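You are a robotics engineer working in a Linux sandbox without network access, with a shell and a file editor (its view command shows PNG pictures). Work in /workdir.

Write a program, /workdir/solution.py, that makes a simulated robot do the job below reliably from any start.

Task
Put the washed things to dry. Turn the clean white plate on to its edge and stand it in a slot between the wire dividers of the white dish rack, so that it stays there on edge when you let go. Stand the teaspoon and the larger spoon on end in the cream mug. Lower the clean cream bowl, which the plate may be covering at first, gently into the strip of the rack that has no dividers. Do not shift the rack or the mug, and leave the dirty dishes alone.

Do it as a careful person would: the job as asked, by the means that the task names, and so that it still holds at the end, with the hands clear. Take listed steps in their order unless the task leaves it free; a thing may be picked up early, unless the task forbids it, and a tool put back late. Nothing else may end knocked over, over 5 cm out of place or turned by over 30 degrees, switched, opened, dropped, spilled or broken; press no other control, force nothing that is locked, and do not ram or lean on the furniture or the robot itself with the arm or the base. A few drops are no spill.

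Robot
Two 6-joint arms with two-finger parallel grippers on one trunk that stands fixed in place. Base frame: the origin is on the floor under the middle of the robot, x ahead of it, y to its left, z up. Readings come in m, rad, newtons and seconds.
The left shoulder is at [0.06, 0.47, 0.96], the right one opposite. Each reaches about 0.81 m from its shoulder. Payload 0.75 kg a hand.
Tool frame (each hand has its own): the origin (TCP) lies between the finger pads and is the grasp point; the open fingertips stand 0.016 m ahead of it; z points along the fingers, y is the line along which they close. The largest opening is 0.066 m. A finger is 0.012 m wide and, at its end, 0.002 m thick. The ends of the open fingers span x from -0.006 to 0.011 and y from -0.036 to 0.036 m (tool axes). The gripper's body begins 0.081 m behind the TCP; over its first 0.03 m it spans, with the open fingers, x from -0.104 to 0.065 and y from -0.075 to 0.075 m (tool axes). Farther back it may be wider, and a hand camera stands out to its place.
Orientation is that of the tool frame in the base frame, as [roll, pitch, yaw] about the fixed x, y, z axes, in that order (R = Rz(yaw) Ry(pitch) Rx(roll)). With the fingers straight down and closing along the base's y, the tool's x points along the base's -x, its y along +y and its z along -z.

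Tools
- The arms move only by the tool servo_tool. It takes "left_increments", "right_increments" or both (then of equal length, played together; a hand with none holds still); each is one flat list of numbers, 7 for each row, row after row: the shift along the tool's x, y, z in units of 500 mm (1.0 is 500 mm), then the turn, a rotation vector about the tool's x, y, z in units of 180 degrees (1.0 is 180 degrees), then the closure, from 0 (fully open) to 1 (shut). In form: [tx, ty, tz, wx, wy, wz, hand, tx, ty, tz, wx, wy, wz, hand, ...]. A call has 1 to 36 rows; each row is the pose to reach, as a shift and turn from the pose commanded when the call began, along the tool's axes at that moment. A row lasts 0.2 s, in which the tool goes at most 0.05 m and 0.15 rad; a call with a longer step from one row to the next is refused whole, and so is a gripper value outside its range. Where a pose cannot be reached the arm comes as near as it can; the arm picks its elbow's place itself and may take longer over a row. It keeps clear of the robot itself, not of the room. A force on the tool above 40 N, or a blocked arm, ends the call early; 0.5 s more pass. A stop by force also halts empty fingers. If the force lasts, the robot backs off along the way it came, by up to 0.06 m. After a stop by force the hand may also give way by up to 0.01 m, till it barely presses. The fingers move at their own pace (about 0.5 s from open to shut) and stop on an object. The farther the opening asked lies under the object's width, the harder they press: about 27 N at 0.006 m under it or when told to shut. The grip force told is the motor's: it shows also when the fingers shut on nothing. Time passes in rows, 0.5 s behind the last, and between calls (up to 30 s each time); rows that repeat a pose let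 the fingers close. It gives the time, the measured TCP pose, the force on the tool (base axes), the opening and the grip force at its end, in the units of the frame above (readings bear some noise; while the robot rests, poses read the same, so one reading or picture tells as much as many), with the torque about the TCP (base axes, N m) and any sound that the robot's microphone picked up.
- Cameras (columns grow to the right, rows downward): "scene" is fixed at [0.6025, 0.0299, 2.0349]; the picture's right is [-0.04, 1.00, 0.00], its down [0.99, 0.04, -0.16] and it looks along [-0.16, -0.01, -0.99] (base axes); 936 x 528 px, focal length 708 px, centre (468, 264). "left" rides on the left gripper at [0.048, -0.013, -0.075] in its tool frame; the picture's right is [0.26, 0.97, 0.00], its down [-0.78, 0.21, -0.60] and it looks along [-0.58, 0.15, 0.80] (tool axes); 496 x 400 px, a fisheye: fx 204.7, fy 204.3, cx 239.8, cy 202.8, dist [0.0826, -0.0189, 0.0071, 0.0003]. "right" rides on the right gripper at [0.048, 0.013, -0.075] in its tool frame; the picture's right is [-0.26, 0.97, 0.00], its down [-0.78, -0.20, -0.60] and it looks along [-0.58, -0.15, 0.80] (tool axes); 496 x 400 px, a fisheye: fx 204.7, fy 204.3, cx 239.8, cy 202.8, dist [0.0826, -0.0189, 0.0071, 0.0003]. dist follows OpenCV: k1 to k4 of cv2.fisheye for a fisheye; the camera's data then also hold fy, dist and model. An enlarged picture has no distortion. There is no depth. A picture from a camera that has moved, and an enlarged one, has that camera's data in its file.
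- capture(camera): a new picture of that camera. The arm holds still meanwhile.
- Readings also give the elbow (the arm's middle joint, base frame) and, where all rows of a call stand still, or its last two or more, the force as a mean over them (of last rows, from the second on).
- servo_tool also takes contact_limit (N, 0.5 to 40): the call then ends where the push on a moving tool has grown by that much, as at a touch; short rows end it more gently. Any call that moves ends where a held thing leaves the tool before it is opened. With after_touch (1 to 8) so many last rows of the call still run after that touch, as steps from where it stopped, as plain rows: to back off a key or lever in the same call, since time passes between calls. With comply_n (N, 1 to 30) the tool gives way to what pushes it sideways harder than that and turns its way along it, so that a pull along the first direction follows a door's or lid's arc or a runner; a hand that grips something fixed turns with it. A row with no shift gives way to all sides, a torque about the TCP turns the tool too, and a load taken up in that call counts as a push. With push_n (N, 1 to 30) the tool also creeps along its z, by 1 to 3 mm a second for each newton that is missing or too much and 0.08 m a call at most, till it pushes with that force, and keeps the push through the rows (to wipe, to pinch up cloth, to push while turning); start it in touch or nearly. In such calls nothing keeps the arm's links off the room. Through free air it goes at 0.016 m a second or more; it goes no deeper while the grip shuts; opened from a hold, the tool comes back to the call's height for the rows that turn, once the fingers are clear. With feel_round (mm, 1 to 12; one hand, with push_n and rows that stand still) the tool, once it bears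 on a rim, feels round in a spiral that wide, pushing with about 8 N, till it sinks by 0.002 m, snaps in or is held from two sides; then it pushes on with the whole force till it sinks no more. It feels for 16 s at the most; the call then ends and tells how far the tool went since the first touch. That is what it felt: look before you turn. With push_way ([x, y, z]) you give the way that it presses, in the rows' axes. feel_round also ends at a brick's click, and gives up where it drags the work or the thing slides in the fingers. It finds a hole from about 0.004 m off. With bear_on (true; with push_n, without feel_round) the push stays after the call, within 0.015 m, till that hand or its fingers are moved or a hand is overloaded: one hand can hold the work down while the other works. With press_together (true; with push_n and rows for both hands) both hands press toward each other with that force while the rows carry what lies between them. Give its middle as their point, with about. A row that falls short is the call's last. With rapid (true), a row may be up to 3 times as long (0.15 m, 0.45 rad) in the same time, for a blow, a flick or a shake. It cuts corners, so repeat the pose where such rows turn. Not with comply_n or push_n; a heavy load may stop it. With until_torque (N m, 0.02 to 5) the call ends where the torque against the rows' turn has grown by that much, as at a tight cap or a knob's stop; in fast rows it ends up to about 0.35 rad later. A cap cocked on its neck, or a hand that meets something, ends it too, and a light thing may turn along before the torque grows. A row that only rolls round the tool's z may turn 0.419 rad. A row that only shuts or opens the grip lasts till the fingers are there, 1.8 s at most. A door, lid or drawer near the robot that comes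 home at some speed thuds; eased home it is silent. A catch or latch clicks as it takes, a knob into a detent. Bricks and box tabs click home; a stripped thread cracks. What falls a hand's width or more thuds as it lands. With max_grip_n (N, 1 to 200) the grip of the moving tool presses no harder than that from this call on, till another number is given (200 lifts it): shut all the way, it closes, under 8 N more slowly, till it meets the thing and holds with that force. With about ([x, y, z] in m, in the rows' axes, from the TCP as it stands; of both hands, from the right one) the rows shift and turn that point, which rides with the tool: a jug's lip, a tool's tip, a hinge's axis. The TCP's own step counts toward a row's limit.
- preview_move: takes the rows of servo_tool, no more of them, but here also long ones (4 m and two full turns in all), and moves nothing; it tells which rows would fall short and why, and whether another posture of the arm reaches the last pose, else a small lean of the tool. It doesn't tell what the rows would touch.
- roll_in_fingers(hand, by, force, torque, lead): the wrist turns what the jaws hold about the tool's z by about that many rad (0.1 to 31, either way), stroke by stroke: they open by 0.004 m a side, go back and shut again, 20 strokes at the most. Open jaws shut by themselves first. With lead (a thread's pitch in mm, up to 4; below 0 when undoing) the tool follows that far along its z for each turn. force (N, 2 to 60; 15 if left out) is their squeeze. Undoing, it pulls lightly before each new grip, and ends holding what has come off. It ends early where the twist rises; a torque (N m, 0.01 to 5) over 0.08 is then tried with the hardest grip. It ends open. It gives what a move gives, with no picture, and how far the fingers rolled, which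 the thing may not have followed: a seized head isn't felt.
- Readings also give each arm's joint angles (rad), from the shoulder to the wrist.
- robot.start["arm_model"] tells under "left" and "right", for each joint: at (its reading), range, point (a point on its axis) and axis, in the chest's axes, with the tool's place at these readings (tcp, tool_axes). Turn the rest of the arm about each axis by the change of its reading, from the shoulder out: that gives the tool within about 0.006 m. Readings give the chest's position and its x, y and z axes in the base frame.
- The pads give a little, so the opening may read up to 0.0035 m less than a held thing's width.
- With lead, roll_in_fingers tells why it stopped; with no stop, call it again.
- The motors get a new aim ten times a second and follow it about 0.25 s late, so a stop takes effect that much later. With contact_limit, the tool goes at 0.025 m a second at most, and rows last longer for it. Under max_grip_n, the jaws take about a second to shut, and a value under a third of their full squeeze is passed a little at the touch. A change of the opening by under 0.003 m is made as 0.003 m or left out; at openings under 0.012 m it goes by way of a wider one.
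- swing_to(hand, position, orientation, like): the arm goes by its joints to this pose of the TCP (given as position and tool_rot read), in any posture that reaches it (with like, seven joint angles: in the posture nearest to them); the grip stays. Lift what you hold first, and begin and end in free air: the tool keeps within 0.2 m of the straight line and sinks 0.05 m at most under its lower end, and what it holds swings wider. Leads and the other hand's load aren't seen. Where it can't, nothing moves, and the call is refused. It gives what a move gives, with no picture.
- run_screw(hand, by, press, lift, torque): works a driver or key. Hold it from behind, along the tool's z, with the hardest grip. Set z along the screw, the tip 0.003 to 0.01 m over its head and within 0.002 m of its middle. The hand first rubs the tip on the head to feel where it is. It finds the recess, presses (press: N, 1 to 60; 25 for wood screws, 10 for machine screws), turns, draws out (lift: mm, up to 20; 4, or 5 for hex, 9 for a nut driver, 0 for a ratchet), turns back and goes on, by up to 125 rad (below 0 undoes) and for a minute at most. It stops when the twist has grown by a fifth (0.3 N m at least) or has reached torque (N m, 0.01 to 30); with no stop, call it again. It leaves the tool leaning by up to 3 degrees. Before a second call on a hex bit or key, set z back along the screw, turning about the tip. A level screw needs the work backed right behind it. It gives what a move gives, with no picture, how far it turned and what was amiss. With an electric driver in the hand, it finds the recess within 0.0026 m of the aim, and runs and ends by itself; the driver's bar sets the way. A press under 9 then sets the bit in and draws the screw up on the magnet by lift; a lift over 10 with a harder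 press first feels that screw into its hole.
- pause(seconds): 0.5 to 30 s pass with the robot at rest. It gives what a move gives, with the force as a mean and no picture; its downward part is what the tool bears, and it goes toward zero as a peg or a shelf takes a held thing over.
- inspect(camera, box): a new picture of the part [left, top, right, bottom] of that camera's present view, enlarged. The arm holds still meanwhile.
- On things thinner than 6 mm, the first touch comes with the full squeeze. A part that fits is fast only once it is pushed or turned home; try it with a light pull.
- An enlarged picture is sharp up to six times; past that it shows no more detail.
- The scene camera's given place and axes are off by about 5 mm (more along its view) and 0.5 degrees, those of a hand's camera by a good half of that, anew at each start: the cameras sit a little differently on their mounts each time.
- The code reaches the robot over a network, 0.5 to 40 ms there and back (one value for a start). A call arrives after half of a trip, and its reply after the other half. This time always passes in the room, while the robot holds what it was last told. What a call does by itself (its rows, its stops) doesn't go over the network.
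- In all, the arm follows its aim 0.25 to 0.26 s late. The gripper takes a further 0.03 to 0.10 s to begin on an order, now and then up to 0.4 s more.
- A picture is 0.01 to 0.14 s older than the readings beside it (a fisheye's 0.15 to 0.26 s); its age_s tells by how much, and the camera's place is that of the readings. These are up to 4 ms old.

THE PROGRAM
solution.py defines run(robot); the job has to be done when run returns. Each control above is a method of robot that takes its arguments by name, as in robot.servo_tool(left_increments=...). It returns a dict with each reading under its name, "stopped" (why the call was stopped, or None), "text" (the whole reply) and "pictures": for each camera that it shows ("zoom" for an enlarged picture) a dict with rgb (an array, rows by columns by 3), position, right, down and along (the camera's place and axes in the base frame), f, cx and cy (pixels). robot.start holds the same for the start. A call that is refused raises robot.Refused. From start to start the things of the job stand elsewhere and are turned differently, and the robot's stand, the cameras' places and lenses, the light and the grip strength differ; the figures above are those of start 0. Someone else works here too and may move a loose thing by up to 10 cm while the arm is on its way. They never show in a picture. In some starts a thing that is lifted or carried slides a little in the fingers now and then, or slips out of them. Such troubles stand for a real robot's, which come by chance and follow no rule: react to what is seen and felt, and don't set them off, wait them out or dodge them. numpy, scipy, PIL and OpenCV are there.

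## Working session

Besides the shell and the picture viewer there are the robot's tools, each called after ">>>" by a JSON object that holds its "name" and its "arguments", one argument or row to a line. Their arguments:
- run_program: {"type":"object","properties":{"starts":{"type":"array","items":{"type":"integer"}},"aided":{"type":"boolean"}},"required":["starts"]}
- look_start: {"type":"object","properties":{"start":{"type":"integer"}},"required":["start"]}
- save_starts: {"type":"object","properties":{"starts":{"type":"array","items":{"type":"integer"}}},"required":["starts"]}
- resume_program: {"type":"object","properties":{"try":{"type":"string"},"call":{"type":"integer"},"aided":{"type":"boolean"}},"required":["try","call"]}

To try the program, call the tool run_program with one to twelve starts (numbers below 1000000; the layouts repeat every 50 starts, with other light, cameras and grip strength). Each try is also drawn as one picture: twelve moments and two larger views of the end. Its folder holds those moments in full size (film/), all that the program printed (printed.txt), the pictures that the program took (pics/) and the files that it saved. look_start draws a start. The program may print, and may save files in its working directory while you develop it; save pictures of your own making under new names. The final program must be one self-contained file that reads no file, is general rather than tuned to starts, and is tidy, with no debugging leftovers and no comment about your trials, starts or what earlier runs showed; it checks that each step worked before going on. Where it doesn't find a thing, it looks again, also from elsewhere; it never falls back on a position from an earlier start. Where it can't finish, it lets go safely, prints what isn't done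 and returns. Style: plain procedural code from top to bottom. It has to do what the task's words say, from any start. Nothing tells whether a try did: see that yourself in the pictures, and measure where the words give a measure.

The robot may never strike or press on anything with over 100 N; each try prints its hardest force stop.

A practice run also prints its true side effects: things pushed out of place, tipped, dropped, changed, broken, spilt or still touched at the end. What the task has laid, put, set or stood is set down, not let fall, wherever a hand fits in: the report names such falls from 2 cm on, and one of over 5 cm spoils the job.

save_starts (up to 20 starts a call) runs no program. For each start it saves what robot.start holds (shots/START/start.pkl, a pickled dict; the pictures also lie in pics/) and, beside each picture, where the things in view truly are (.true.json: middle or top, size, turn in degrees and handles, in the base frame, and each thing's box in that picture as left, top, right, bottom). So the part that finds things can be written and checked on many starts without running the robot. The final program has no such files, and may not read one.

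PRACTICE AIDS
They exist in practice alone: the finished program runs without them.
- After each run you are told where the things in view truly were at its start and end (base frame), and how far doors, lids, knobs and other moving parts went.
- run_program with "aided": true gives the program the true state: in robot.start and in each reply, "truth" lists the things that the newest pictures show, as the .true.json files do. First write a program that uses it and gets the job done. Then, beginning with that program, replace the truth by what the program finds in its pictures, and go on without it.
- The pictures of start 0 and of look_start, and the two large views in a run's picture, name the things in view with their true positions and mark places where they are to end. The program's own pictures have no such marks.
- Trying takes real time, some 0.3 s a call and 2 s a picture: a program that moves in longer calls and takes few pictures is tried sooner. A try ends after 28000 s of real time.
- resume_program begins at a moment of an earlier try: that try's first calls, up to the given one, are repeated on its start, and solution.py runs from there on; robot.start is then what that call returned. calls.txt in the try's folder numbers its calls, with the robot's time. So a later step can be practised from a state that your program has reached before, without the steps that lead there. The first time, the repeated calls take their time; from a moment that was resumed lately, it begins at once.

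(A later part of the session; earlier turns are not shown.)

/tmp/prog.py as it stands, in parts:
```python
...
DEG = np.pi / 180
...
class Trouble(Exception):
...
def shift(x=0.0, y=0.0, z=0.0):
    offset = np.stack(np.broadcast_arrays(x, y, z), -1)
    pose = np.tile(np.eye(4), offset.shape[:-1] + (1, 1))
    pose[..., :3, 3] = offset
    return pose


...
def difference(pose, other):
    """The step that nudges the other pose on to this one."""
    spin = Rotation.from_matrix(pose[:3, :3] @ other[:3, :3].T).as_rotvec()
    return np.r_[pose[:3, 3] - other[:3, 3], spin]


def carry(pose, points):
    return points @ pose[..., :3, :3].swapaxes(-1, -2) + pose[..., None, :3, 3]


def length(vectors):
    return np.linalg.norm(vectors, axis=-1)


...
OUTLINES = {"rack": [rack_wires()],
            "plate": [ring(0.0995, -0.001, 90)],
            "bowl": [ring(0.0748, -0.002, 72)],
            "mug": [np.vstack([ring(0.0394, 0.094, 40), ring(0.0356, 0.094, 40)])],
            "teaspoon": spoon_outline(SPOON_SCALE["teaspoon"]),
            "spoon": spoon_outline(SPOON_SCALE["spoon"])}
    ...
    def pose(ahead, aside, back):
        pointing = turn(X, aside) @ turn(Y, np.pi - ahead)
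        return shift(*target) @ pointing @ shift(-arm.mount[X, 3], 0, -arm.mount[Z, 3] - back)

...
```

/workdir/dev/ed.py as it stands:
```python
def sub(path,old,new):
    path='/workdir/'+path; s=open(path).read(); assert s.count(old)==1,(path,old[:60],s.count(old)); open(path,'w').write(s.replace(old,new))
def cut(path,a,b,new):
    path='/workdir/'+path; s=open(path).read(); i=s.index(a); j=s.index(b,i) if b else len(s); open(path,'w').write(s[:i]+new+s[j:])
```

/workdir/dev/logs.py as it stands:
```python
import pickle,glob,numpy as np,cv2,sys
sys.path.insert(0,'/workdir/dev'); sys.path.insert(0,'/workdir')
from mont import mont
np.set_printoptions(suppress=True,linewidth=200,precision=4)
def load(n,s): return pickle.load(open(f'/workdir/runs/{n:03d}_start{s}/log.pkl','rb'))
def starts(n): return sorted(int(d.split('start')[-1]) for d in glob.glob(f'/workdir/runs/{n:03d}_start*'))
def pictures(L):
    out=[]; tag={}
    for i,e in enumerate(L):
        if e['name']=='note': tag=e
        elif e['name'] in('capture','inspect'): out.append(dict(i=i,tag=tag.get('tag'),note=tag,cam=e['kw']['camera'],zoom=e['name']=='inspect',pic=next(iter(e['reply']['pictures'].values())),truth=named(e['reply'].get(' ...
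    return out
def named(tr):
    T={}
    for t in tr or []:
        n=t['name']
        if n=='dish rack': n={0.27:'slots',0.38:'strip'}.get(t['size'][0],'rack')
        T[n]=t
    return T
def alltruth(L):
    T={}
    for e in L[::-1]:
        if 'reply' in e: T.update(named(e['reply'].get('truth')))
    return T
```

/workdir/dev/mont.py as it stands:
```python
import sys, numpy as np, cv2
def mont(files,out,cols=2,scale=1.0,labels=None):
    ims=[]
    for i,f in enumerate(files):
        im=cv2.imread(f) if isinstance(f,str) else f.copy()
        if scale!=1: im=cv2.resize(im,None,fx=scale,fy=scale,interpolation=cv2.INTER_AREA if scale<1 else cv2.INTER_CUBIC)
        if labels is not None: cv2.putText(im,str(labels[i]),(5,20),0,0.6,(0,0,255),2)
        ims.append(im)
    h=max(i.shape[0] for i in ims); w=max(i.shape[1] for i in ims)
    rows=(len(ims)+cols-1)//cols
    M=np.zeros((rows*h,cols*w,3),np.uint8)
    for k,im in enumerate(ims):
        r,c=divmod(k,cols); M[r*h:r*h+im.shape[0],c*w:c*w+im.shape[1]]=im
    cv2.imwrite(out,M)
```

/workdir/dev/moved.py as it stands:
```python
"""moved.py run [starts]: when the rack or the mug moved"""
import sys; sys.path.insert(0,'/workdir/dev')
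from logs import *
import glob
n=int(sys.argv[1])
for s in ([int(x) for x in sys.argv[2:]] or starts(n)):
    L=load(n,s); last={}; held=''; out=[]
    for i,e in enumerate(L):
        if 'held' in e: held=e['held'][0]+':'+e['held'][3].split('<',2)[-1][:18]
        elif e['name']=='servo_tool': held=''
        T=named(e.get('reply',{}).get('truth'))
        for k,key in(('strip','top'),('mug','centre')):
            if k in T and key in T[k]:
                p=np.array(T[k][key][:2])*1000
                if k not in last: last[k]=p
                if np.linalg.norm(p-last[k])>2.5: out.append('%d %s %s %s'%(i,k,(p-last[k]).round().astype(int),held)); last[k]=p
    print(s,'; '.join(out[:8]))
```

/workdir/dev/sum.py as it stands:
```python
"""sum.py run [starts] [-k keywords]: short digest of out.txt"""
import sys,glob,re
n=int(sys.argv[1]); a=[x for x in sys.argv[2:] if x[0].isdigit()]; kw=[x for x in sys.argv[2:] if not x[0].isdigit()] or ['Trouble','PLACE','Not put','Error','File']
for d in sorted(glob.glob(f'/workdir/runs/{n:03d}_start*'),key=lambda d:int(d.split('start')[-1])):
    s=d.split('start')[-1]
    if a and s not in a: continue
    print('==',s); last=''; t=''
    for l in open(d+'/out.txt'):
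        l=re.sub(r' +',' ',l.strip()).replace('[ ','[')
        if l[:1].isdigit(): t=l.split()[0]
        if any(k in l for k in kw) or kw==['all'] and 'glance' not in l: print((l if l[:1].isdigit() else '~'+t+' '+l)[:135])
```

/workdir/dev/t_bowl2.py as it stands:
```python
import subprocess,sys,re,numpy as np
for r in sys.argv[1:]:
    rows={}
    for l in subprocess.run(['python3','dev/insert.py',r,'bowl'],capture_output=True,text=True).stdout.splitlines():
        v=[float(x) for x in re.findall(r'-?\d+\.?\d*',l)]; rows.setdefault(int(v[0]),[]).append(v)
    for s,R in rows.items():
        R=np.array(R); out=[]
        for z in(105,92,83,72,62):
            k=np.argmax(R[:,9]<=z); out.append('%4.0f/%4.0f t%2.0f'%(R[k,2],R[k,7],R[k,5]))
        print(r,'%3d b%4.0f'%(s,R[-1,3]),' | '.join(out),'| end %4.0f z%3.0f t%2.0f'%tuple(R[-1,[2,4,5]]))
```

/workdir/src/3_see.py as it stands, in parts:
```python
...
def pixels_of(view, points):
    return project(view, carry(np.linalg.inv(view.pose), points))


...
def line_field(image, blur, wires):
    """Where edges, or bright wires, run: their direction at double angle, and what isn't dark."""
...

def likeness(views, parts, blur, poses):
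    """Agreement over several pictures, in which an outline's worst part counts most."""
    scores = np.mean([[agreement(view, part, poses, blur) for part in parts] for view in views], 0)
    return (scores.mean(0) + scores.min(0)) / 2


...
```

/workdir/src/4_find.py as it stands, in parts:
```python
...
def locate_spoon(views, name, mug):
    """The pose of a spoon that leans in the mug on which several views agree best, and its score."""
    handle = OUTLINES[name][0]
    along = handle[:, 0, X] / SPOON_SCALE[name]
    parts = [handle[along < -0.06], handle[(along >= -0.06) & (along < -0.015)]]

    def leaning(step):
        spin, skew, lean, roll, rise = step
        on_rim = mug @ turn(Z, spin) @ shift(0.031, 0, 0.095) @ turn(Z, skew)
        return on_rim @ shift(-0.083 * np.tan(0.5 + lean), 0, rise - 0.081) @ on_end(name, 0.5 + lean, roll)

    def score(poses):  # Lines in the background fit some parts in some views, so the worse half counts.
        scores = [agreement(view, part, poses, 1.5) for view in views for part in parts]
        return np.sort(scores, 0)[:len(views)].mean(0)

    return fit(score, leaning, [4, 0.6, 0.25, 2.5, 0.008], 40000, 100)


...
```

```bash
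cd /workdir && export OMP_NUM_THREADS=1; cat dev/hook.py; python3 - <<'E'
import sys; sys.path.insert(0,'dev')
from t_hand import *
L=load(28,29)
for k in range(266,284):
    e=L[k]
    if e['name']=='servo_tool':
        R=e['reply']; t=named(R.get('truth')).get('teaspoon')
        print(k,np.round(R['right_position'],3),R['right_gripper_width'],t and t['centre'],(R['stopped'] or '')[:60],e.get('held',[0,0,0,''])[3])
    else: print(k,e['name'],e.get('tag'))
E
cat runs/028_start29/printed.txt | tail -12 | cut -c1-300
```

```text
"""Dev only: records every call of a run."""
import pickle, sys, time, traceback
LOG=[]
class Recorder:
    def __init__(s,robot):
        s._r=robot; s.Refused=robot.Refused; s.start=robot.start
        LOG.append(dict(name='start',kw={},reply=robot.start))
    def __getattr__(s,name):
        f=getattr(s._r,name)
        def call(**kw):
            r=f(**kw); LOG.append(dict(name=name,kw=kw,reply=r)); return r
        return call
def note(tag,**kw): LOG.append(dict(name='note',tag=tag,**kw))
def wrap(run):
    def wrapped(robot):
        old=sys.stdout; sys.stdout=open('out.txt','w',buffering=1); t=time.process_time()
        try: run(Recorder(robot))
        except Exception: traceback.print_exc(file=sys.stdout); print('CRASH',file=old)
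        finally:
            print('cpu %.0f calls %d'%(time.process_time()-t,len(LOG)))
            sys.stdout=old; pickle.dump(LOG,open('log.pkl','wb'))
    return wrapped
266 [ 0.528 -0.25   0.921] 0.0218 [0.54, -0.238, 0.907]  
267 [ 0.529 -0.25   0.922] 0.0041 [0.542, -0.241, 0.908]  
268 [ 0.527 -0.251  0.922] 0.0041 [0.54, -0.241, 0.907]  follow<slide<creep<pick<move_to_place
269 [ 0.526 -0.25   0.922] 0.0041 [0.538, -0.241, 0.908]  follow<slide<creep<pick<move_to_place
270 [ 0.528 -0.25   0.928] 0.0041 [0.541, -0.241, 0.914]  follow<slide<creep<pick<move_to_place
271 [ 0.53  -0.25   0.934] 0.0041 [0.543, -0.24, 0.92]  follow<slide<creep<pick<move_to_place
272 [ 0.528 -0.251  0.942] 0.0041 [0.541, -0.241, 0.928]  follow<slide<creep<pick<move_to_place
273 [ 0.528 -0.25   0.948] 0.0041 [0.54, -0.24, 0.934]  follow<slide<creep<pick<move_to_place
274 [ 0.529 -0.249  0.955] 0.0041 [0.542, -0.24, 0.941]  follow<slide<creep<pick<move_to_place
275 [ 0.528 -0.249  0.958] 0.0041 [0.541, -0.24, 0.944]  follow<slide<creep<pick<move_to_place
276 [ 0.528 -0.25   1.002] 0.0041 [0.541, -0.241, 0.988]  follow<slide<pick<move_to_place<put_to_dry
277 [ 0.555 -0.401  1.11 ] 0.0 [0.648, -0.389, 0.909] stopped in row 13 (right hand): the held thing left the tool follow<travel<set_down<move_to_place<put_to_dry
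278 [ 0.556 -0.401  1.11 ] 0.022 [0.648, -0.389, 0.909]  
279 [ 0.556 -0.401  1.11 ] 0.022 [0.648, -0.389, 0.909]  
280 [ 0.563 -0.493  1.137] 0.022 [0.648, -0.389, 0.909]  
281 [ 0.558 -0.556  1.154] 0.022 [0.648, -0.389, 0.909]  
282 note is_in_mug<is_in_place<move_to_place<put_to_dry
283 inspect None
```

```bash
cd /workdir && export OMP_NUM_THREADS=1; cat > dev/outs.py <<'E'
"""outs.py runs: every slip-out"""
import sys; sys.path.insert(0,'/workdir/dev')
from logs import *
NM={'plate':'side plate','bowl':'cereal bowl'}
for r in map(int,sys.argv[1:]):
  for s in starts(r):
    try: L=load(r,s)
    except Exception: continue
    t0=None; held=None; n=0; out=[]; tot={}
    for i,e in enumerate(L):
        if e['name']!='servo_tool': continue
        R=e['reply']
        if 'held' in e and (held is None or held[0]!=e['held'][0] or last<i-60): t0=R['time']; z0=e['held'][1][2,3]; held=e['held']; n+=1
        if 'held' in e: last=i; h=e['held']
        if R['stopped'] and 'left the tool' in R['stopped']:
            side='right' if 'right' in R['stopped'] else 'left'; nm=held[0] if held else '?'
            t=next((named(x['reply'].get('truth')).get(NM.get(nm,nm)) for x in L[i:i+30] if 'reply' in x and named(x['reply'].get('truth')).get(NM.get(nm,nm))),{})
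            out.append('%d %s t+%.0f up %.0f at %s -> %s t%s'%(i,nm,R['time']-t0,(R[side+'_position'][2]-z0)*1000,np.round(R[side+'_position'],2),t.get('centre'),t.get('tilt'))); held=None
    print(r,s,n,' | '.join(out)) if out else print(r,s,end='; ')
E
python3 dev/outs.py 16 17 18 19 20 22 23 24 25 28
```

```text
16 1; 16 9; 16 62 3 126 spoon t+2 up 55 at [ 0.39 -0.4   0.99] -> [0.381, -0.399, 0.909] t17
16 73; 16 85; 16 130; 17 4; 18 1; 18 4; 18 9; 18 22; 19 1; 19 9; 19 11; 19 22; 20 0; 20 2; 20 51; 20 59; 20 61; 20 72; 22 3; 22 5; 22 6; 22 7; 22 8; 22 10; 22 25; 22 111; 23 5; 23 6; 23 12; 23 13; 23 64; 23 111; 24 15 7 173 teaspoon t+2 up 6 at [ 0.34 -0.27  0.93] -> [0.359, -0.257, 0.907] t13 | 281 teaspoon t+10 up 137 at [ 0.43 -0.32  1.06] -> [0.355, -0.307, 0.908] t176
24 18; 24 19 5 307 spoon t+4 up 23 at [ 0.34 -0.34  0.94] -> [0.311, -0.345, 0.909] t4
24 20; 24 21; 24 66; 24 67; 25 15 4 523 spoon t+6 up 83 at [ 0.35 -0.34  1.  ] -> [0.317, -0.343, 0.909] t17
25 18; 25 23; 25 24; 25 26; 25 27; 28 28; 28 29 5 191 teaspoon t+8 up 87 at [ 0.5  -0.32  1.  ] -> [0.513, -0.324, 0.907] t5 | 277 teaspoon t+13 up 187 at [ 0.56 -0.4   1.11] -> [0.648, -0.389, 0.909] t18
28 30; 28 31; 28 32; 28 33; 
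```

```bash
cd /workdir && export OMP_NUM_THREADS=1; python3 dev/moved.py 28; python3 dev/moved.py 25; python3 dev/moved.py 24; python3 dev/t_bowl2.py 24 25 28; cat dev/insert.py
```

```text
28 
29 
30 
31 110 strip [ 0 -3] 
32 122 strip [ 0 -3] 
33 117 strip [ 0 -3] ; 616 strip [-2 -2] bowl:creep<put<move_to_; 617 strip [-6  1] bowl:creep<put<move_to_
15 
18 
23 
24 
26 
27 
15 108 strip [ 0 -3] 
18 
19 
20 520 strip [-3  0] bowl:creep<put<move_to_
21 
66 
67 
24  15 b -52  -68/ -67 t11 |  -76/ -75 t 7 |  -77/ -77 t 4 |  -79/ -79 t 1 |  -78/ -80 t 5 | end  -78 z 66 t 6
24  19 b-120  -69/ -71 t13 |  -74/ -75 t 9 |  -76/ -77 t 5 |  -78/ -79 t 3 |  -80/ -82 t 2 | end  -79 z 50 t 1
24  20 b -25  -72/ -70 t11 |  -76/ -74 t 8 |  -78/ -77 t 3 |  -79/ -79 t 4 |  -78/ -79 t 4 | end  -78 z 63 t 9
24  21 b-118  -65/ -67 t16 |  -73/ -75 t13 |  -76/ -77 t 8 |  -78/ -78 t 4 |  -78/ -77 t 0 | end  -78 z 58 t 0
24  66 b  10  -70/ -68 t12 |  -75/ -74 t 9 |  -78/ -79 t 3 |  -79/ -79 t 3 |  -79/ -80 t 3 | end  -78 z 58 t 1
24  67 b -59  -72/ -68 t11 |  -77/ -74 t 6 |  -77/ -76 t 5 |  -79/ -80 t 4 |  -79/ -81 t 5 | end  -78 z 62 t 8
25  15 b -48  -70/ -68 t11 |  -76/ -75 t 8 |  -78/ -78 t 4 |  -79/ -80 t 4 |  -79/ -81 t 5 | end  -77 z 59 t 1
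25  18 b -19  -80/ -68 t15 |  -83/ -73 t11 |  -83/ -77 t 8 |  -83/ -81 t 6 |  -82/ -81 t 7 | end  -81 z 68 t 7
25  23 b-121  -64/ -70 t15 |  -70/ -75 t11 |  -74/ -80 t 8 |  -74/ -80 t 3 |  -74/ -80 t 3 | end  -74 z 63 t 3
25  24 b -55  -66/ -66 t14 |  -75/ -75 t10 |  -77/ -78 t 4 |  -78/ -80 t 2 |  -78/ -80 t 3 | end  -78 z 61 t 4
25  26 b -53  -68/ -68 t12 |  -76/ -75 t 8 |  -77/ -77 t 4 |  -79/ -78 t 1 |  -78/ -79 t 1 | end  -77 z 59 t 2
25  27 b-125  -59/ -68 t10 |  -65/ -73 t 8 |  -71/ -78 t 4 |  -73/ -79 t 4 |  -73/ -79 t 4 | end  -75 z 57 t 5
28  28 b -53  -67/ -67 t13 |  -75/ -75 t 9 |  -76/ -77 t 5 |  -78/ -79 t 2 |   34/  31 t18 | end  -77 z 60 t 3
28  29 b -26  -69/ -67 t13 |  -75/ -74 t10 |  -77/ -77 t 6 |  -78/ -80 t 3 |  -78/ -80 t 3 | end  -77 z 60 t 4
28  30 b   4  -68/ -68 t12 |  -76/ -76 t 8 |  -77/ -77 t 6 |  -79/ -80 t 2 |  -79/ -80 t 2 | end  -78 z 60 t 4
28  31 b-120  -66/ -68 t12 |  -75/ -77 t 8 |  -78/ -79 t 5 |  -78/ -79 t 1 |  -79/ -80 t 1 | end  -78 z 58 t 0
28  32 b -23  -69/ -68 t12 |  -76/ -76 t 8 |  -77/ -77 t 5 |  -78/ -79 t 1 |  -78/ -79 t 0 | end  -77 z 58 t 1
28  33 b -27  -73/ -70 t12 |  -76/ -73 t 8 |  -78/ -77 t 1 |  -78/ -78 t 2 |  -78/ -84 t10 | end  -78 z 61 t 5
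"""insert.py run name [starts]: true and believed pose of the held thing in the rack's frame during put"""
import sys; sys.path.insert(0,'/workdir/dev')
from show import *
NM={'plate':'side plate','bowl':'cereal bowl'}; n=sys.argv[2]
for s in (starts(int(sys.argv[1])) if len(sys.argv)<4 else eval(sys.argv[3])):
    L=load(int(sys.argv[1]),s); rack=None; tr=None
    for i,e in enumerate(L):
        if 'things' in e: rack=e['things']['rack']
        T=named(e.get('reply',{}).get('truth'))
        if 'strip' in T: tr=shift(*T['strip']['top'][:2],.9)@turn(Z,(T['strip']['yaw']+90)*DEG)@shift(.083); ry=T['strip']['yaw']
        if 'held' in e and e['held'][0]==n and ('<put<' in '<'+e['held'][3]+'<' or 'settle' in e['held'][3]):
            t=T.get(NM[n])
            if not t: continue
            P=np.linalg.inv(rack)@e['held'][1]@e['held'][2]@shift(z={'plate':-.01,'bowl':-.034}[n]); c=carry(np.linalg.inv(tr),np.array([t['centre']]))[0]
            print(s,i,'true',(c*1000).round().astype(int),t['tilt'],(t['yaw']-ry)%180-90,'bel',(P[:3,3]*1000).round().astype(int),'%.0f %.0f'%(np.degrees(np.arccos(P[2,2])),np.degrees(np.arctan2(P[1,2],P[0,2]))%180-90),'F',np.round(e['reply']['left_wrist_force']).astype(int))
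```

```bash
cd /workdir && export OMP_NUM_THREADS=1; python3 dev/insert.py 28 bowl "[33]" | tail -22; python3 dev/sum.py 28 33 bowl; python3 dev/insert.py 28 bowl "[31]" | tail -14
```

```text
33 599 true [-75 -23  95] 10 2.0 bel [-72 -23  96] 10 90 F [-6 16 -7]
33 600 true [-76 -24  94] 9 2.0 bel [-73 -24  94] 9 88 F [-6 19 -9]
33 601 true [-76 -24  93] 9 2.0 bel [-73 -24  93] 9 88 F [-1  6 -2]
33 602 true [-76 -24  92] 8 3.0 bel [-73 -23  91] 9 90 F [ 5 -6  3]
33 603 true [-76 -23  90] 7 3.0 bel [-74 -23  89] 8 90 F [ 4 -2  0]
33 604 true [-78 -22  87] 5 4.0 bel [-77 -22  87] 7 89 F [4 2 0]
33 605 true [-78 -18  78] 1 6.0 bel [-79 -21  84] 5 87 F [-4 18 -8]
33 606 true [-78 -19  72] 1 4.0 bel [-77 -22  79] 3 -86 F [-4 19 -7]
33 607 true [-78 -19  70] 2 4.0 bel [-77 -22  77] 1 86 F [-2 19 -7]
33 608 true [-78 -20  69] 2 4.0 bel [-77 -22  75] 0 11 F [-3 18 -4]
33 609 true [-78 -20  68] 2 4.0 bel [-77 -23  75] 0 7 F [ 9 -1  6]
33 610 true [-78 -21  67] 2 4.0 bel [-77 -23  73] 0 28 F [12 -4  8]
33 611 true [-78 -21  67] 2 4.0 bel [-78 -23  72] 0 42 F [ 8 10  2]
33 612 true [-78 -22  67] 3 4.0 bel [-77 -23  70] 1 44 F [14 -3 12]
33 613 true [-78 -22  66] 3 4.0 bel [-77 -23  69] 1 45 F [11  6  7]
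33 614 true [-78 -22  66] 3 4.0 bel [-78 -23  69] 0 47 F [18 -6 13]
33 615 true [-78 -22  66] 4 4.0 bel [-78 -23  68] 0 58 F [20 -8 14]
33 616 true [-78 -23  66] 6 3.0 bel [-78 -24  65] 0 36 F [17  0 11]
33 617 true [-78 -25  67] 10 3.0 bel [-84 -24  60] 0 -81 F [14 -5 14]
33 618 true [-78 -26  63] 10 4.0 bel [-87 -24  57] 1 77 F [12 -5 20]
33 619 true [-78 -26  63] 9 4.0 bel [-87 -25  57] 0 -81 F [10 -6 23]
33 620 true [-78 -27  61] 5 2.0 bel [-83 -26  61] 1 8 F [-2  6  2]
== 33
32 recognise bowl 3 best 0.00 other 0.27 NONE askew 0.33
525 recognise bowl 3 best 0.69 other 0.26 [0.452 0.331 0.967] tilt 0 err [-3 -4 -1]
529 sight bowl 0.51 True [-2. -1. -2.] 0deg err [-5 -5 -3]
533 sight bowl 0.38 True [2. 2. -2.] 0deg err [-3 -3 -5]
572 grip bowl 0.56 [3. 2. -2.] [1. -1. -0.] hand [0. -4. -4.] err [1 -1 0]
650 IN PLACE bowl 0.56 err [1 2 -2] true [0.314, -0.083, 0.958] 0
31 506 true [ -75 -121  101] 9 33.0 bel [ -76 -122   94] 9 87 F [ 1 -4  4]
31 507 true [ -75 -119   98] 8 33.0 bel [ -77 -120   90] 8 89 F [-4  3 -1]
31 508 true [ -76 -119   95] 7 33.0 bel [ -77 -120   87] 7 -90 F [-3  2  1]
31 509 true [ -78 -116   85] 5 32.0 bel [ -79 -117   78] 5 -80 F [-11  19  -9]
31 510 true [ -78 -119   84] 2 33.0 bel [ -79 -120   77] 2 83 F [-12  19 -10]
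31 511 true [ -80 -119   81] 0 33.0 bel [ -81 -120   74] 0 -67 F [-13  18 -10]
31 512 true [ -78 -119   79] 1 33.0 bel [ -79 -120   72] 0 34 F [-6 10 -3]
31 513 true [ -77 -121   78] 0 33.0 bel [ -78 -122   71] 1 43 F [ 3 -4  5]
31 514 true [ -79 -120   75] 0 33.0 bel [ -80 -121   68] 0 -32 F [ 2 -3  3]
31 515 true [ -79 -118   68] 1 33.0 bel [ -80 -119   62] 0 80 F [ 4 -7  3]
31 516 true [ -79 -118   66] 1 33.0 bel [ -80 -120   60] 0 61 F [ 3 -4  5]
31 517 true [ -79 -119   64] 1 32.0 bel [ -80 -120   57] 0 70 F [ 2 -2  4]
31 518 true [ -78 -120   60] 1 32.0 bel [ -80 -120   53] 0 -76 F [1 0 2]
31 519 true [ -78 -120   58] 0 33.0 bel [ -79 -121   51] 0 42 F [ 7 -7  8]
```

```bash
cd /workdir && export OMP_NUM_THREADS=1; cat > dev/wind.py <<'E'
"""wind.py run start i j side: commanded minus read pose (rack axes), force, rack place"""
import sys; sys.path.insert(0,'/workdir/dev')
from t_hand import *
r,s,i,j=map(int,sys.argv[1:5]); side=sys.argv[5]; L=load(r,s)
def rd(R):
    T=shift(*R[side+'_position']); T[:3,:3]=Rotation.from_euler('xyz',R[side+'_tool_rot']).as_matrix(); return T
aim=rd(L[0]['reply']); p0=None
for k,e in enumerate(L[:j]):
    if e['name']!='servo_tool' or side+'_increments' not in e['kw']: continue
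    row=np.array(e['kw'][side+'_increments'][-7:]); D=shift(*row[:3]*.5); D[:3,:3]=Rotation.from_rotvec(row[3:6]*np.pi).as_matrix(); aim=aim@D; R=e['reply']; T=rd(R)
    if R['stopped'] or 'out of reach' in R['text']: aim=T
    if k>=i:
        d=difference(aim,T); st=named(R.get('truth')).get('strip'); p=np.array(st['top']) if st else None
        if p0 is None: p0=p; T0=T
        print(k,'moved',((T[:3,3]-T0[:3,3])*1e3).round(1),'lead',(d[:3]*1e3).round().astype(int),(d[3:]/DEG).round(1),'F',np.round(R[side+'_wrist_force']).astype(int),'rack',p is not None and ((p-p0)[:2]*1e3).round().astype(int))
E
python3 dev/wind.py 28 33 602 623 left; python3 dev/wind.py 28 33 104 121 left
```

```text
602 moved [0. 0. 0.] lead [-6 -3  8] [-1.3  0.5 -0.9] F [ 5 -6  3] rack [0 0]
603 moved [-0.8  0.4 -1.3] lead [-8 -3  7] [-1.2  0.9 -1.2] F [ 4 -2  0] rack [0 0]
604 moved [-2.1  1.1 -3.4] lead [-9 -4  6] [-1.1  1.  -1.1] F [4 2 0] rack [0 0]
605 moved [-3.9  2.8 -7. ] lead [-8 -6  5] [-0.9  0.6 -1.6] F [-4 18 -8] rack [-1  0]
606 moved [ -0.7   1.9 -11.4] lead [-9 -7  5] [-1.1  0.6 -1.9] F [-4 19 -7] rack [-1  0]
607 moved [  0.2   1.8 -14.4] lead [-12  -8   4] [-1.1  0.9 -2.3] F [-2 19 -7] rack [-1  0]
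608 moved [  0.7   2.2 -16.5] lead [-15  -9   2] [-0.9  0.9 -2.5] F [-3 18 -4] rack [-1  0]
609 moved [  0.8   1.5 -17.3] lead [-18  -9  -1] [-0.5  1.  -2.8] F [ 9 -1  6] rack [-1  0]
610 moved [  0.4   1.1 -19.4] lead [-21  -9  -3] [-0.   1.2 -2.9] F [12 -4  8] rack [-1  0]
611 moved [  0.1   1.1 -20.3] lead [-23  -9  -6] [ 0.3  1.5 -3.1] F [ 8 10  2] rack [-1  0]
612 moved [  0.5   1.1 -22.1] lead [-26  -9  -8] [ 0.7  1.9 -3.3] F [14 -3 12] rack [-1  0]
613 moved [  0.2   1.  -22.9] lead [-28  -9 -11] [ 1.2  2.3 -3.5] F [11  6  7] rack [-1  0]
614 moved [  0.2   1.  -23.4] lead [-31  -9 -15] [ 1.5  2.7 -3.6] F [18 -6 13] rack [-1  0]
615 moved [  0.    1.2 -24.3] lead [-33  -9 -17] [ 1.7  3.  -3.7] F [20 -8 14] rack [-1  0]
616 moved [ -0.3   0.7 -27. ] lead [-35  -9 -18] [ 2.   3.3 -3.7] F [17  0 11] rack [-2  0]
617 moved [ -6.1   0.2 -31.9] lead [-31  -8 -17] [ 2.   2.8 -3.5] F [14 -5 14] rack [-8  1]
618 moved [ -8.1  -0.4 -34.9] lead [-25  -6 -18] [ 1.9  2.2 -3.2] F [12 -5 20] rack [-9  1]
619 moved [ -7.9  -0.6 -34.8] lead [-19  -5 -21] [ 2.   1.7 -2.8] F [10 -6 23] rack [-9  1]
620 moved [ -5.9  -2.  -31.5] lead [-2  1 -3] [ 0.6  0.5 -0.7] F [-2  6  2] rack [-9  1]
621 moved [ -6.    0.1 -37.2] lead [-2 -1  2] [-0.7  0.6  0. ] F [ 2 -3  7] rack [-9  1]
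622 moved [ -6.6   2.  -36.4] lead [-1 -3 10] [-1.5  0.4  0. ] F [-6 15 -4] rack [-9  1]
104 moved [0. 0. 0.] lead [0 0 6] [-0.8 -0.3  0. ] F [-7 11 -9] rack [0 0]
105 moved [ 0.4 -0.7 -4.3] lead [0 0 7] [-0.7 -0.4 -0. ] F [-10  15 -12] rack [0 0]
106 moved [ 0.4 -1.2 -6.2] lead [ 0 -1  5] [-0.6 -0.4 -0.2] F [-1  4  0] rack [0 0]
107 moved [ 1.  -1.9 -8.1] lead [-1 -1  4] [-0.8 -0.1 -0.3] F [-2  6 -2] rack [0 0]
108 moved [  1.1  -1.9 -10.8] lead [-1 -1  3] [-1.  -0.2 -0. ] F [ 1 -3  5] rack [0 0]
109 moved [  1.6  -2.2 -18.7] lead [-3  0  7] [-1.6 -0.3 -0.2] F [ 6 -4  6] rack [0 0]
110 moved [  2.   -2.6 -32.6] lead [-5  2 18] [-2.6 -0.7 -0.2] F [ 10 -14   6] rack [0 0]
111 moved [  0.1  -0.9 -36.9] lead [-5  4 19] [-2.7 -0.9 -0.2] F [ 13 -16   7] rack [0 0]
112 moved [ -0.5  -0.8 -35.5] lead [-4  3 17] [-2.3 -0.8 -0.2] F [ 10 -13   4] rack [0 0]
113 moved [ -3.8   1.  -29.4] lead [-4  4 18] [-2.  -0.7 -0.2] F [  9 -10   1] rack [ 0 -1]
114 moved [ -7.6   3.8 -28.2] lead [-4  3 22] [-2.4 -1.2 -0.3] F [ 2  0 -9] rack [ 0 -1]
115 moved [-10.1   3.2 -20.9] lead [-3  4 22] [-2.5 -1.4 -0.2] F [ 1  0 -9] rack [ 0 -2]
116 moved [-12.5   6.3 -12.7] lead [-3  4 20] [-2.1 -1.1 -0. ] F [ 8 -8  0] rack [ 0 -2]
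117 moved [-16.8   8.8  -9.3] lead [-4  4 21] [-2.2 -1.3 -0. ] F [ 2  0 -8] rack [ 0 -3]
118 moved [-33.8  18.5  23. ] lead [-4  4 19] [-2.3 -1.3  0. ] F [ 4 -4 -4] rack [ 0 -5]
119 moved [-39.2 174.   62.8] lead [-4  5  7] [-1.4 -0.4  0.4] F [ 8 -7  5] rack [ 0 -5]
120 moved [-85.7 267.2  82.8] lead [-4  5  4] [-1.  -0.5  0.3] F [ 9 -8  9] rack [ 0 -5]
```

```bash
cd /workdir && export OMP_NUM_THREADS=1; python3 - <<'E'
import sys; sys.path.insert(0,'dev')
from t_hand import *
for r,s,i,j in((28,33,108,124),(28,31,104,116)):
  L=load(r,s)
  for k in range(i,j):
    e=L[k]
    if e['name']=='servo_tool':
        R=e['reply']; T=named(R.get('truth')); t=T.get('side plate'); st=T.get('strip')
        print(k,R['time'],np.round(R['left_position'],3),R['left_gripper_width'],t and (t['centre'],t['tilt'],t['yaw']),st and (st['top'],st['yaw']))
E
```

```text
108 132.2 [0.405 0.088 1.135] 0.0038 ([0.441, 0.097, 1.049], 86, -5.0) ([0.317, -0.05, 0.924], -90.0)
109 132.9 [0.406 0.088 1.127] 0.0038 ([0.442, 0.098, 1.041], 86, -5.0) ([0.317, -0.05, 0.924], -90.0)
110 133.7 [0.406 0.087 1.113] 0.0038 ([0.442, 0.098, 1.027], 85, -6.0) ([0.317, -0.05, 0.924], -90.0)
111 134.4 [0.404 0.089 1.109] 0.0038 ([0.44, 0.099, 1.023], 86, -5.0) ([0.317, -0.05, 0.924], -90.0)
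112 135.8 [0.404 0.089 1.11 ] 0.0358 ([0.443, 0.096, 1.021], 80, -10.0) ([0.317, -0.05, 0.924], -90.0)
113 136.5 [0.4   0.091 1.116] 0.0358 ([0.443, 0.096, 1.021], 80, -10.0) ([0.317, -0.051, 0.924], -90.0)
114 137.3 [0.396 0.094 1.118] 0.0358 ([0.442, 0.095, 1.021], 80, -10.0) ([0.317, -0.051, 0.924], -90.0)
115 138.0 [0.394 0.093 1.125] 0.0358 ([0.442, 0.095, 1.021], 80, -10.0) ([0.317, -0.052, 0.924], -90.0)
116 138.8 [0.392 0.096 1.133] 0.0358 ([0.442, 0.094, 1.021], 80, -10.0) ([0.317, -0.052, 0.924], -90.0)
117 139.5 [0.387 0.099 1.136] 0.0358 ([0.444, 0.094, 1.02], 80, -10.0) ([0.317, -0.053, 0.924], -90.0)
118 141.1 [0.37  0.108 1.169] 0.0358 ([0.456, 0.093, 1.022], 82, -5.0) ([0.317, -0.055, 0.924], -90.0)
119 145.3 [0.365 0.264 1.208] 0.0358 ([0.452, 0.092, 1.02], 81, -8.0) ([0.317, -0.055, 0.924], -90.0)
120 148.6 [0.318 0.357 1.228] 0.0358 ([0.452, 0.092, 1.02], 81, -8.0) ([0.317, -0.055, 0.924], -90.0)
121 152.8 [0.318 0.358 1.228] 0.0358 ([0.452, 0.092, 1.02], 81, -8.0) ([0.317, -0.055, 0.924], -90.0)
122 153.8 [0.318 0.358 1.228] 0.0358 ([0.452, 0.092, 1.02], 81, -8.0) ([0.317, -0.055, 0.924], -90.0)
104 121.8 [0.405 0.163 1.133] 0.0039 ([0.433, 0.169, 1.041], 86, -5.0) ([0.317, 0.05, 0.924], -90.0)
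105 122.5 [0.406 0.164 1.129] 0.0039 ([0.434, 0.169, 1.037], 87, -5.0) ([0.317, 0.05, 0.924], -90.0)
106 123.2 [0.406 0.164 1.125] 0.0039 ([0.434, 0.17, 1.033], 86, -5.0) ([0.317, 0.05, 0.924], -90.0)
107 123.9 [0.406 0.164 1.121] 0.0039 ([0.434, 0.17, 1.029], 86, -6.0) ([0.317, 0.05, 0.924], -90.0)
108 124.7 [0.405 0.165 1.118] 0.0039 ([0.434, 0.171, 1.026], 87, -5.0) ([0.317, 0.05, 0.924], -90.0)
109 126.0 [0.404 0.165 1.122] 0.0358 ([0.436, 0.165, 1.021], 80, -9.0) ([0.317, 0.049, 0.924], -90.0)
110 126.7 [0.401 0.168 1.126] 0.0358 ([0.438, 0.165, 1.022], 82, -5.0) ([0.317, 0.047, 0.924], -90.0)
111 127.4 [0.395 0.169 1.13 ] 0.0358 ([0.44, 0.164, 1.02], 81, -7.0) ([0.317, 0.047, 0.924], -90.0)
112 128.2 [0.393 0.171 1.136] 0.0358 ([0.44, 0.164, 1.02], 81, -7.0) ([0.317, 0.047, 0.924], -90.0)
113 128.9 [0.389 0.173 1.142] 0.0358 ([0.44, 0.164, 1.02], 81, -7.0) ([0.317, 0.047, 0.924], -90.0)
114 129.6 [0.387 0.175 1.145] 0.0358 ([0.44, 0.164, 1.02], 81, -7.0) ([0.317, 0.047, 0.924], -90.0)
115 130.9 [0.367 0.185 1.174] 0.0358 ([0.44, 0.164, 1.02], 81, -7.0) ([0.317, 0.047, 0.924], -90.0)
```

```bash
cd /workdir && export OMP_NUM_THREADS=1; cp -r src src_old4
python3 dev/t_stand.py "[25,28]" > /tmp/before.txt
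python3 - <<'E'
import sys; sys.path.insert(0,'dev')
from ed import *
sub('src/3_see.py','''def likeness(views, parts, blur, poses):''','''def overlook(view, outline, pose, blur):
    """Wipes a thing's own lines out of what other outlines are compared with."""
    field = view.fields[blur, False] = line_field(view.image, blur, False)
    pixels = pixels_of(view, carry(pose, outline))
    width = 0.003 * view.picture["f"] / length(pose[:3, 3] - view.pose[:3, 3])
    cv2.polylines(field, np.int32(np.dstack([pixels.real, pixels.imag])), False, (0, 0, 1), int(width + 2 * blur))


def likeness(views, parts, blur, poses):''')
sub('src/4_find.py','''    parts = [handle[along < -0.06], handle[(along >= -0.06) & (along < -0.015)]]
''','''    parts = [handle[along < -0.06], handle[(along >= -0.06) & (along < -0.015)]]
    for view in views:
        overlook(view, OUTLINES["mug"][0], mug, 1.5)
''')
E
python3 dev/t_stand.py "[25,28]" > /tmp/after.txt; cat /tmp/before.txt; echo; cat /tmp/after.txt
```

```text
25: 15:0 tea 0.45 [-2 -4 -2] as large 0.22 || 25: 15:1 spo 0.23 [ 149 -107   95]
25: 18:0 tea 0.57 [ 6  1 -2] as large 0.28 || 25: 18:1 spo 0.55 [5 3 1]
25: 23:0 tea 0.42 [  2 -16  -7] as large 0.19 || 25: 23:1 spo 0.38 [ 1 -6  0]
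25: 24:0 tea 0.50 [ 3  0 -2] as large 0.18 || 25: 24:1 spo 0.59 [-3 -8  1]
25: 26:0 tea 0.45 [4 5 1] as large 0.17 || 25: 26:1 spo 0.71 [3 2 1]
25: 27:0 tea 0.39 [3 1 0] as large 0.29 || 25: 27:1 spo 0.53 [10 -5  4]
28: 28:0 tea 0.39 [2 3 4] as large 0.16 || 28: 28:1 spo 0.37 [-7 -6  6]
28: 28:2 spo 0.33 [-3  1  3]
28: 29:0 tea 0.49 [-59 -27  60] as large 0.16 || 28: 29:1 spo 0.60 [-2  3 -3]
28: 30:0 tea 0.49 [ 2 -2 -8] as large 0.17 || 28: 30:1 spo 0.65 [11  7 -1]
28: 31:0 tea 0.51 [ 1 -1  5] as large 0.15 || 28: 31:1 spo 0.68 [ 3 -5 -2]
28: 32:0 tea 0.45 [6 3 0] as large 0.20 || 28: 32:1 spo 0.69 [4 6 0]
28: 33:0 tea 0.35 [-3 -1  2] as large 0.25 || 28: 33:1 spo 0.62 [ 1 -1 -1]

25: 15:0 tea 0.35 [-6 -7 -2] as large 0.21 || 25: 15:1 spo 0.22 [ 148 -107   95]
25: 18:0 tea 0.48 [9 6 4] as large 0.25 || 25: 18:1 spo 0.53 [4 3 2]
25: 23:0 tea 0.33 [  3 -10  -3] as large 0.16 || 25: 23:1 spo 0.33 [-1 -8  2]
25: 24:0 tea 0.42 [ 2  0 -2] as large 0.16 || 25: 24:1 spo 0.56 [4 1 4]
25: 26:0 tea 0.38 [3 3 2] as large 0.16 || 25: 26:1 spo 0.69 [5 3 0]
25: 27:0 tea 0.33 [3 2 1] as large 0.24 || 25: 27:1 spo 0.55 [10 -4  1]
28: 28:0 tea 0.33 [3 3 3] as large 0.14 || 28: 28:1 spo 0.35 [-3 -9  0]
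28: 28:2 spo 0.34 [-6 -6  0]
28: 29:0 tea 0.12 [-26 -47  68] as large 0.14 || 28: 29:1 spo 0.61 [0 2 1]
28: 30:0 tea 0.41 [14  6  1] as large 0.18 || 28: 30:1 spo 0.63 [11  7  0]
28: 31:0 tea 0.48 [ 2 -1  5] as large 0.14 || 28: 31:1 spo 0.66 [ 3 -5 -2]
28: 32:0 tea 0.39 [ 6  2 -1] as large 0.19 || 28: 32:1 spo 0.68 [5 6 0]
28: 33:0 tea 0.31 [ -8 -13  -4] as large 0.22 || 28: 33:1 spo 0.61 [ 1  0 -1]
```

```bash
cd /workdir && export OMP_NUM_THREADS=1; sed -i 's/False, (0, 0, 1), int(width/False, (0, 0, 0), int(width/' src/3_see.py; python3 dev/t_stand.py "[25,28]"; python3 dev/t_stand.py "[25,28]" 28:28:1:spoon 25:23:1:spoon 28:33:0:teaspoon
```

```text
25: 15:0 tea 0.43 [-2 -4 -2] as large 0.20 || 25: 15:1 spo 0.22 [ 152 -108   95]
25: 18:0 tea 0.57 [3 1 1] as large 0.28 || 25: 18:1 spo 0.54 [3 6 1]
25: 23:0 tea 0.39 [ 3 -8 -3] as large 0.18 || 25: 23:1 spo 0.35 [-1 -7 -3]
25: 24:0 tea 0.53 [ 1 -1 -3] as large 0.17 || 25: 24:1 spo 0.59 [-5 -8 -1]
25: 26:0 tea 0.48 [3 5 2] as large 0.16 || 25: 26:1 spo 0.71 [3 2 1]
25: 27:0 tea 0.40 [5 4 4] as large 0.24 || 25: 27:1 spo 0.55 [10 -4  1]
28: 28:0 tea 0.42 [4 5 8] as large 0.15 || 28: 28:1 spo 0.34 [ 5 -9 -1]
28: 28:2 spo 0.39 [-3 -9  0]
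28: 29:0 tea 0.14 [-25 -48  69] as large 0.16 || 28: 29:1 spo 0.63 [-2  3  1]
28: 30:0 tea 0.50 [15  7  2] as large 0.21 || 28: 30:1 spo 0.66 [12  6 -1]
28: 31:0 tea 0.55 [3 0 4] as large 0.15 || 28: 31:1 spo 0.68 [ 4 -5 -3]
28: 32:0 tea 0.47 [5 3 2] as large 0.18 || 28: 32:1 spo 0.70 [4 6 1]
28: 33:0 tea 0.39 [-4 -3  2] as large 0.26 || 28: 33:1 spo 0.66 [-2  2  0]
28:28:1:spoon 0.34
25:23:1:spoon 0.33
28:33:0:teaspoon 0.39
```

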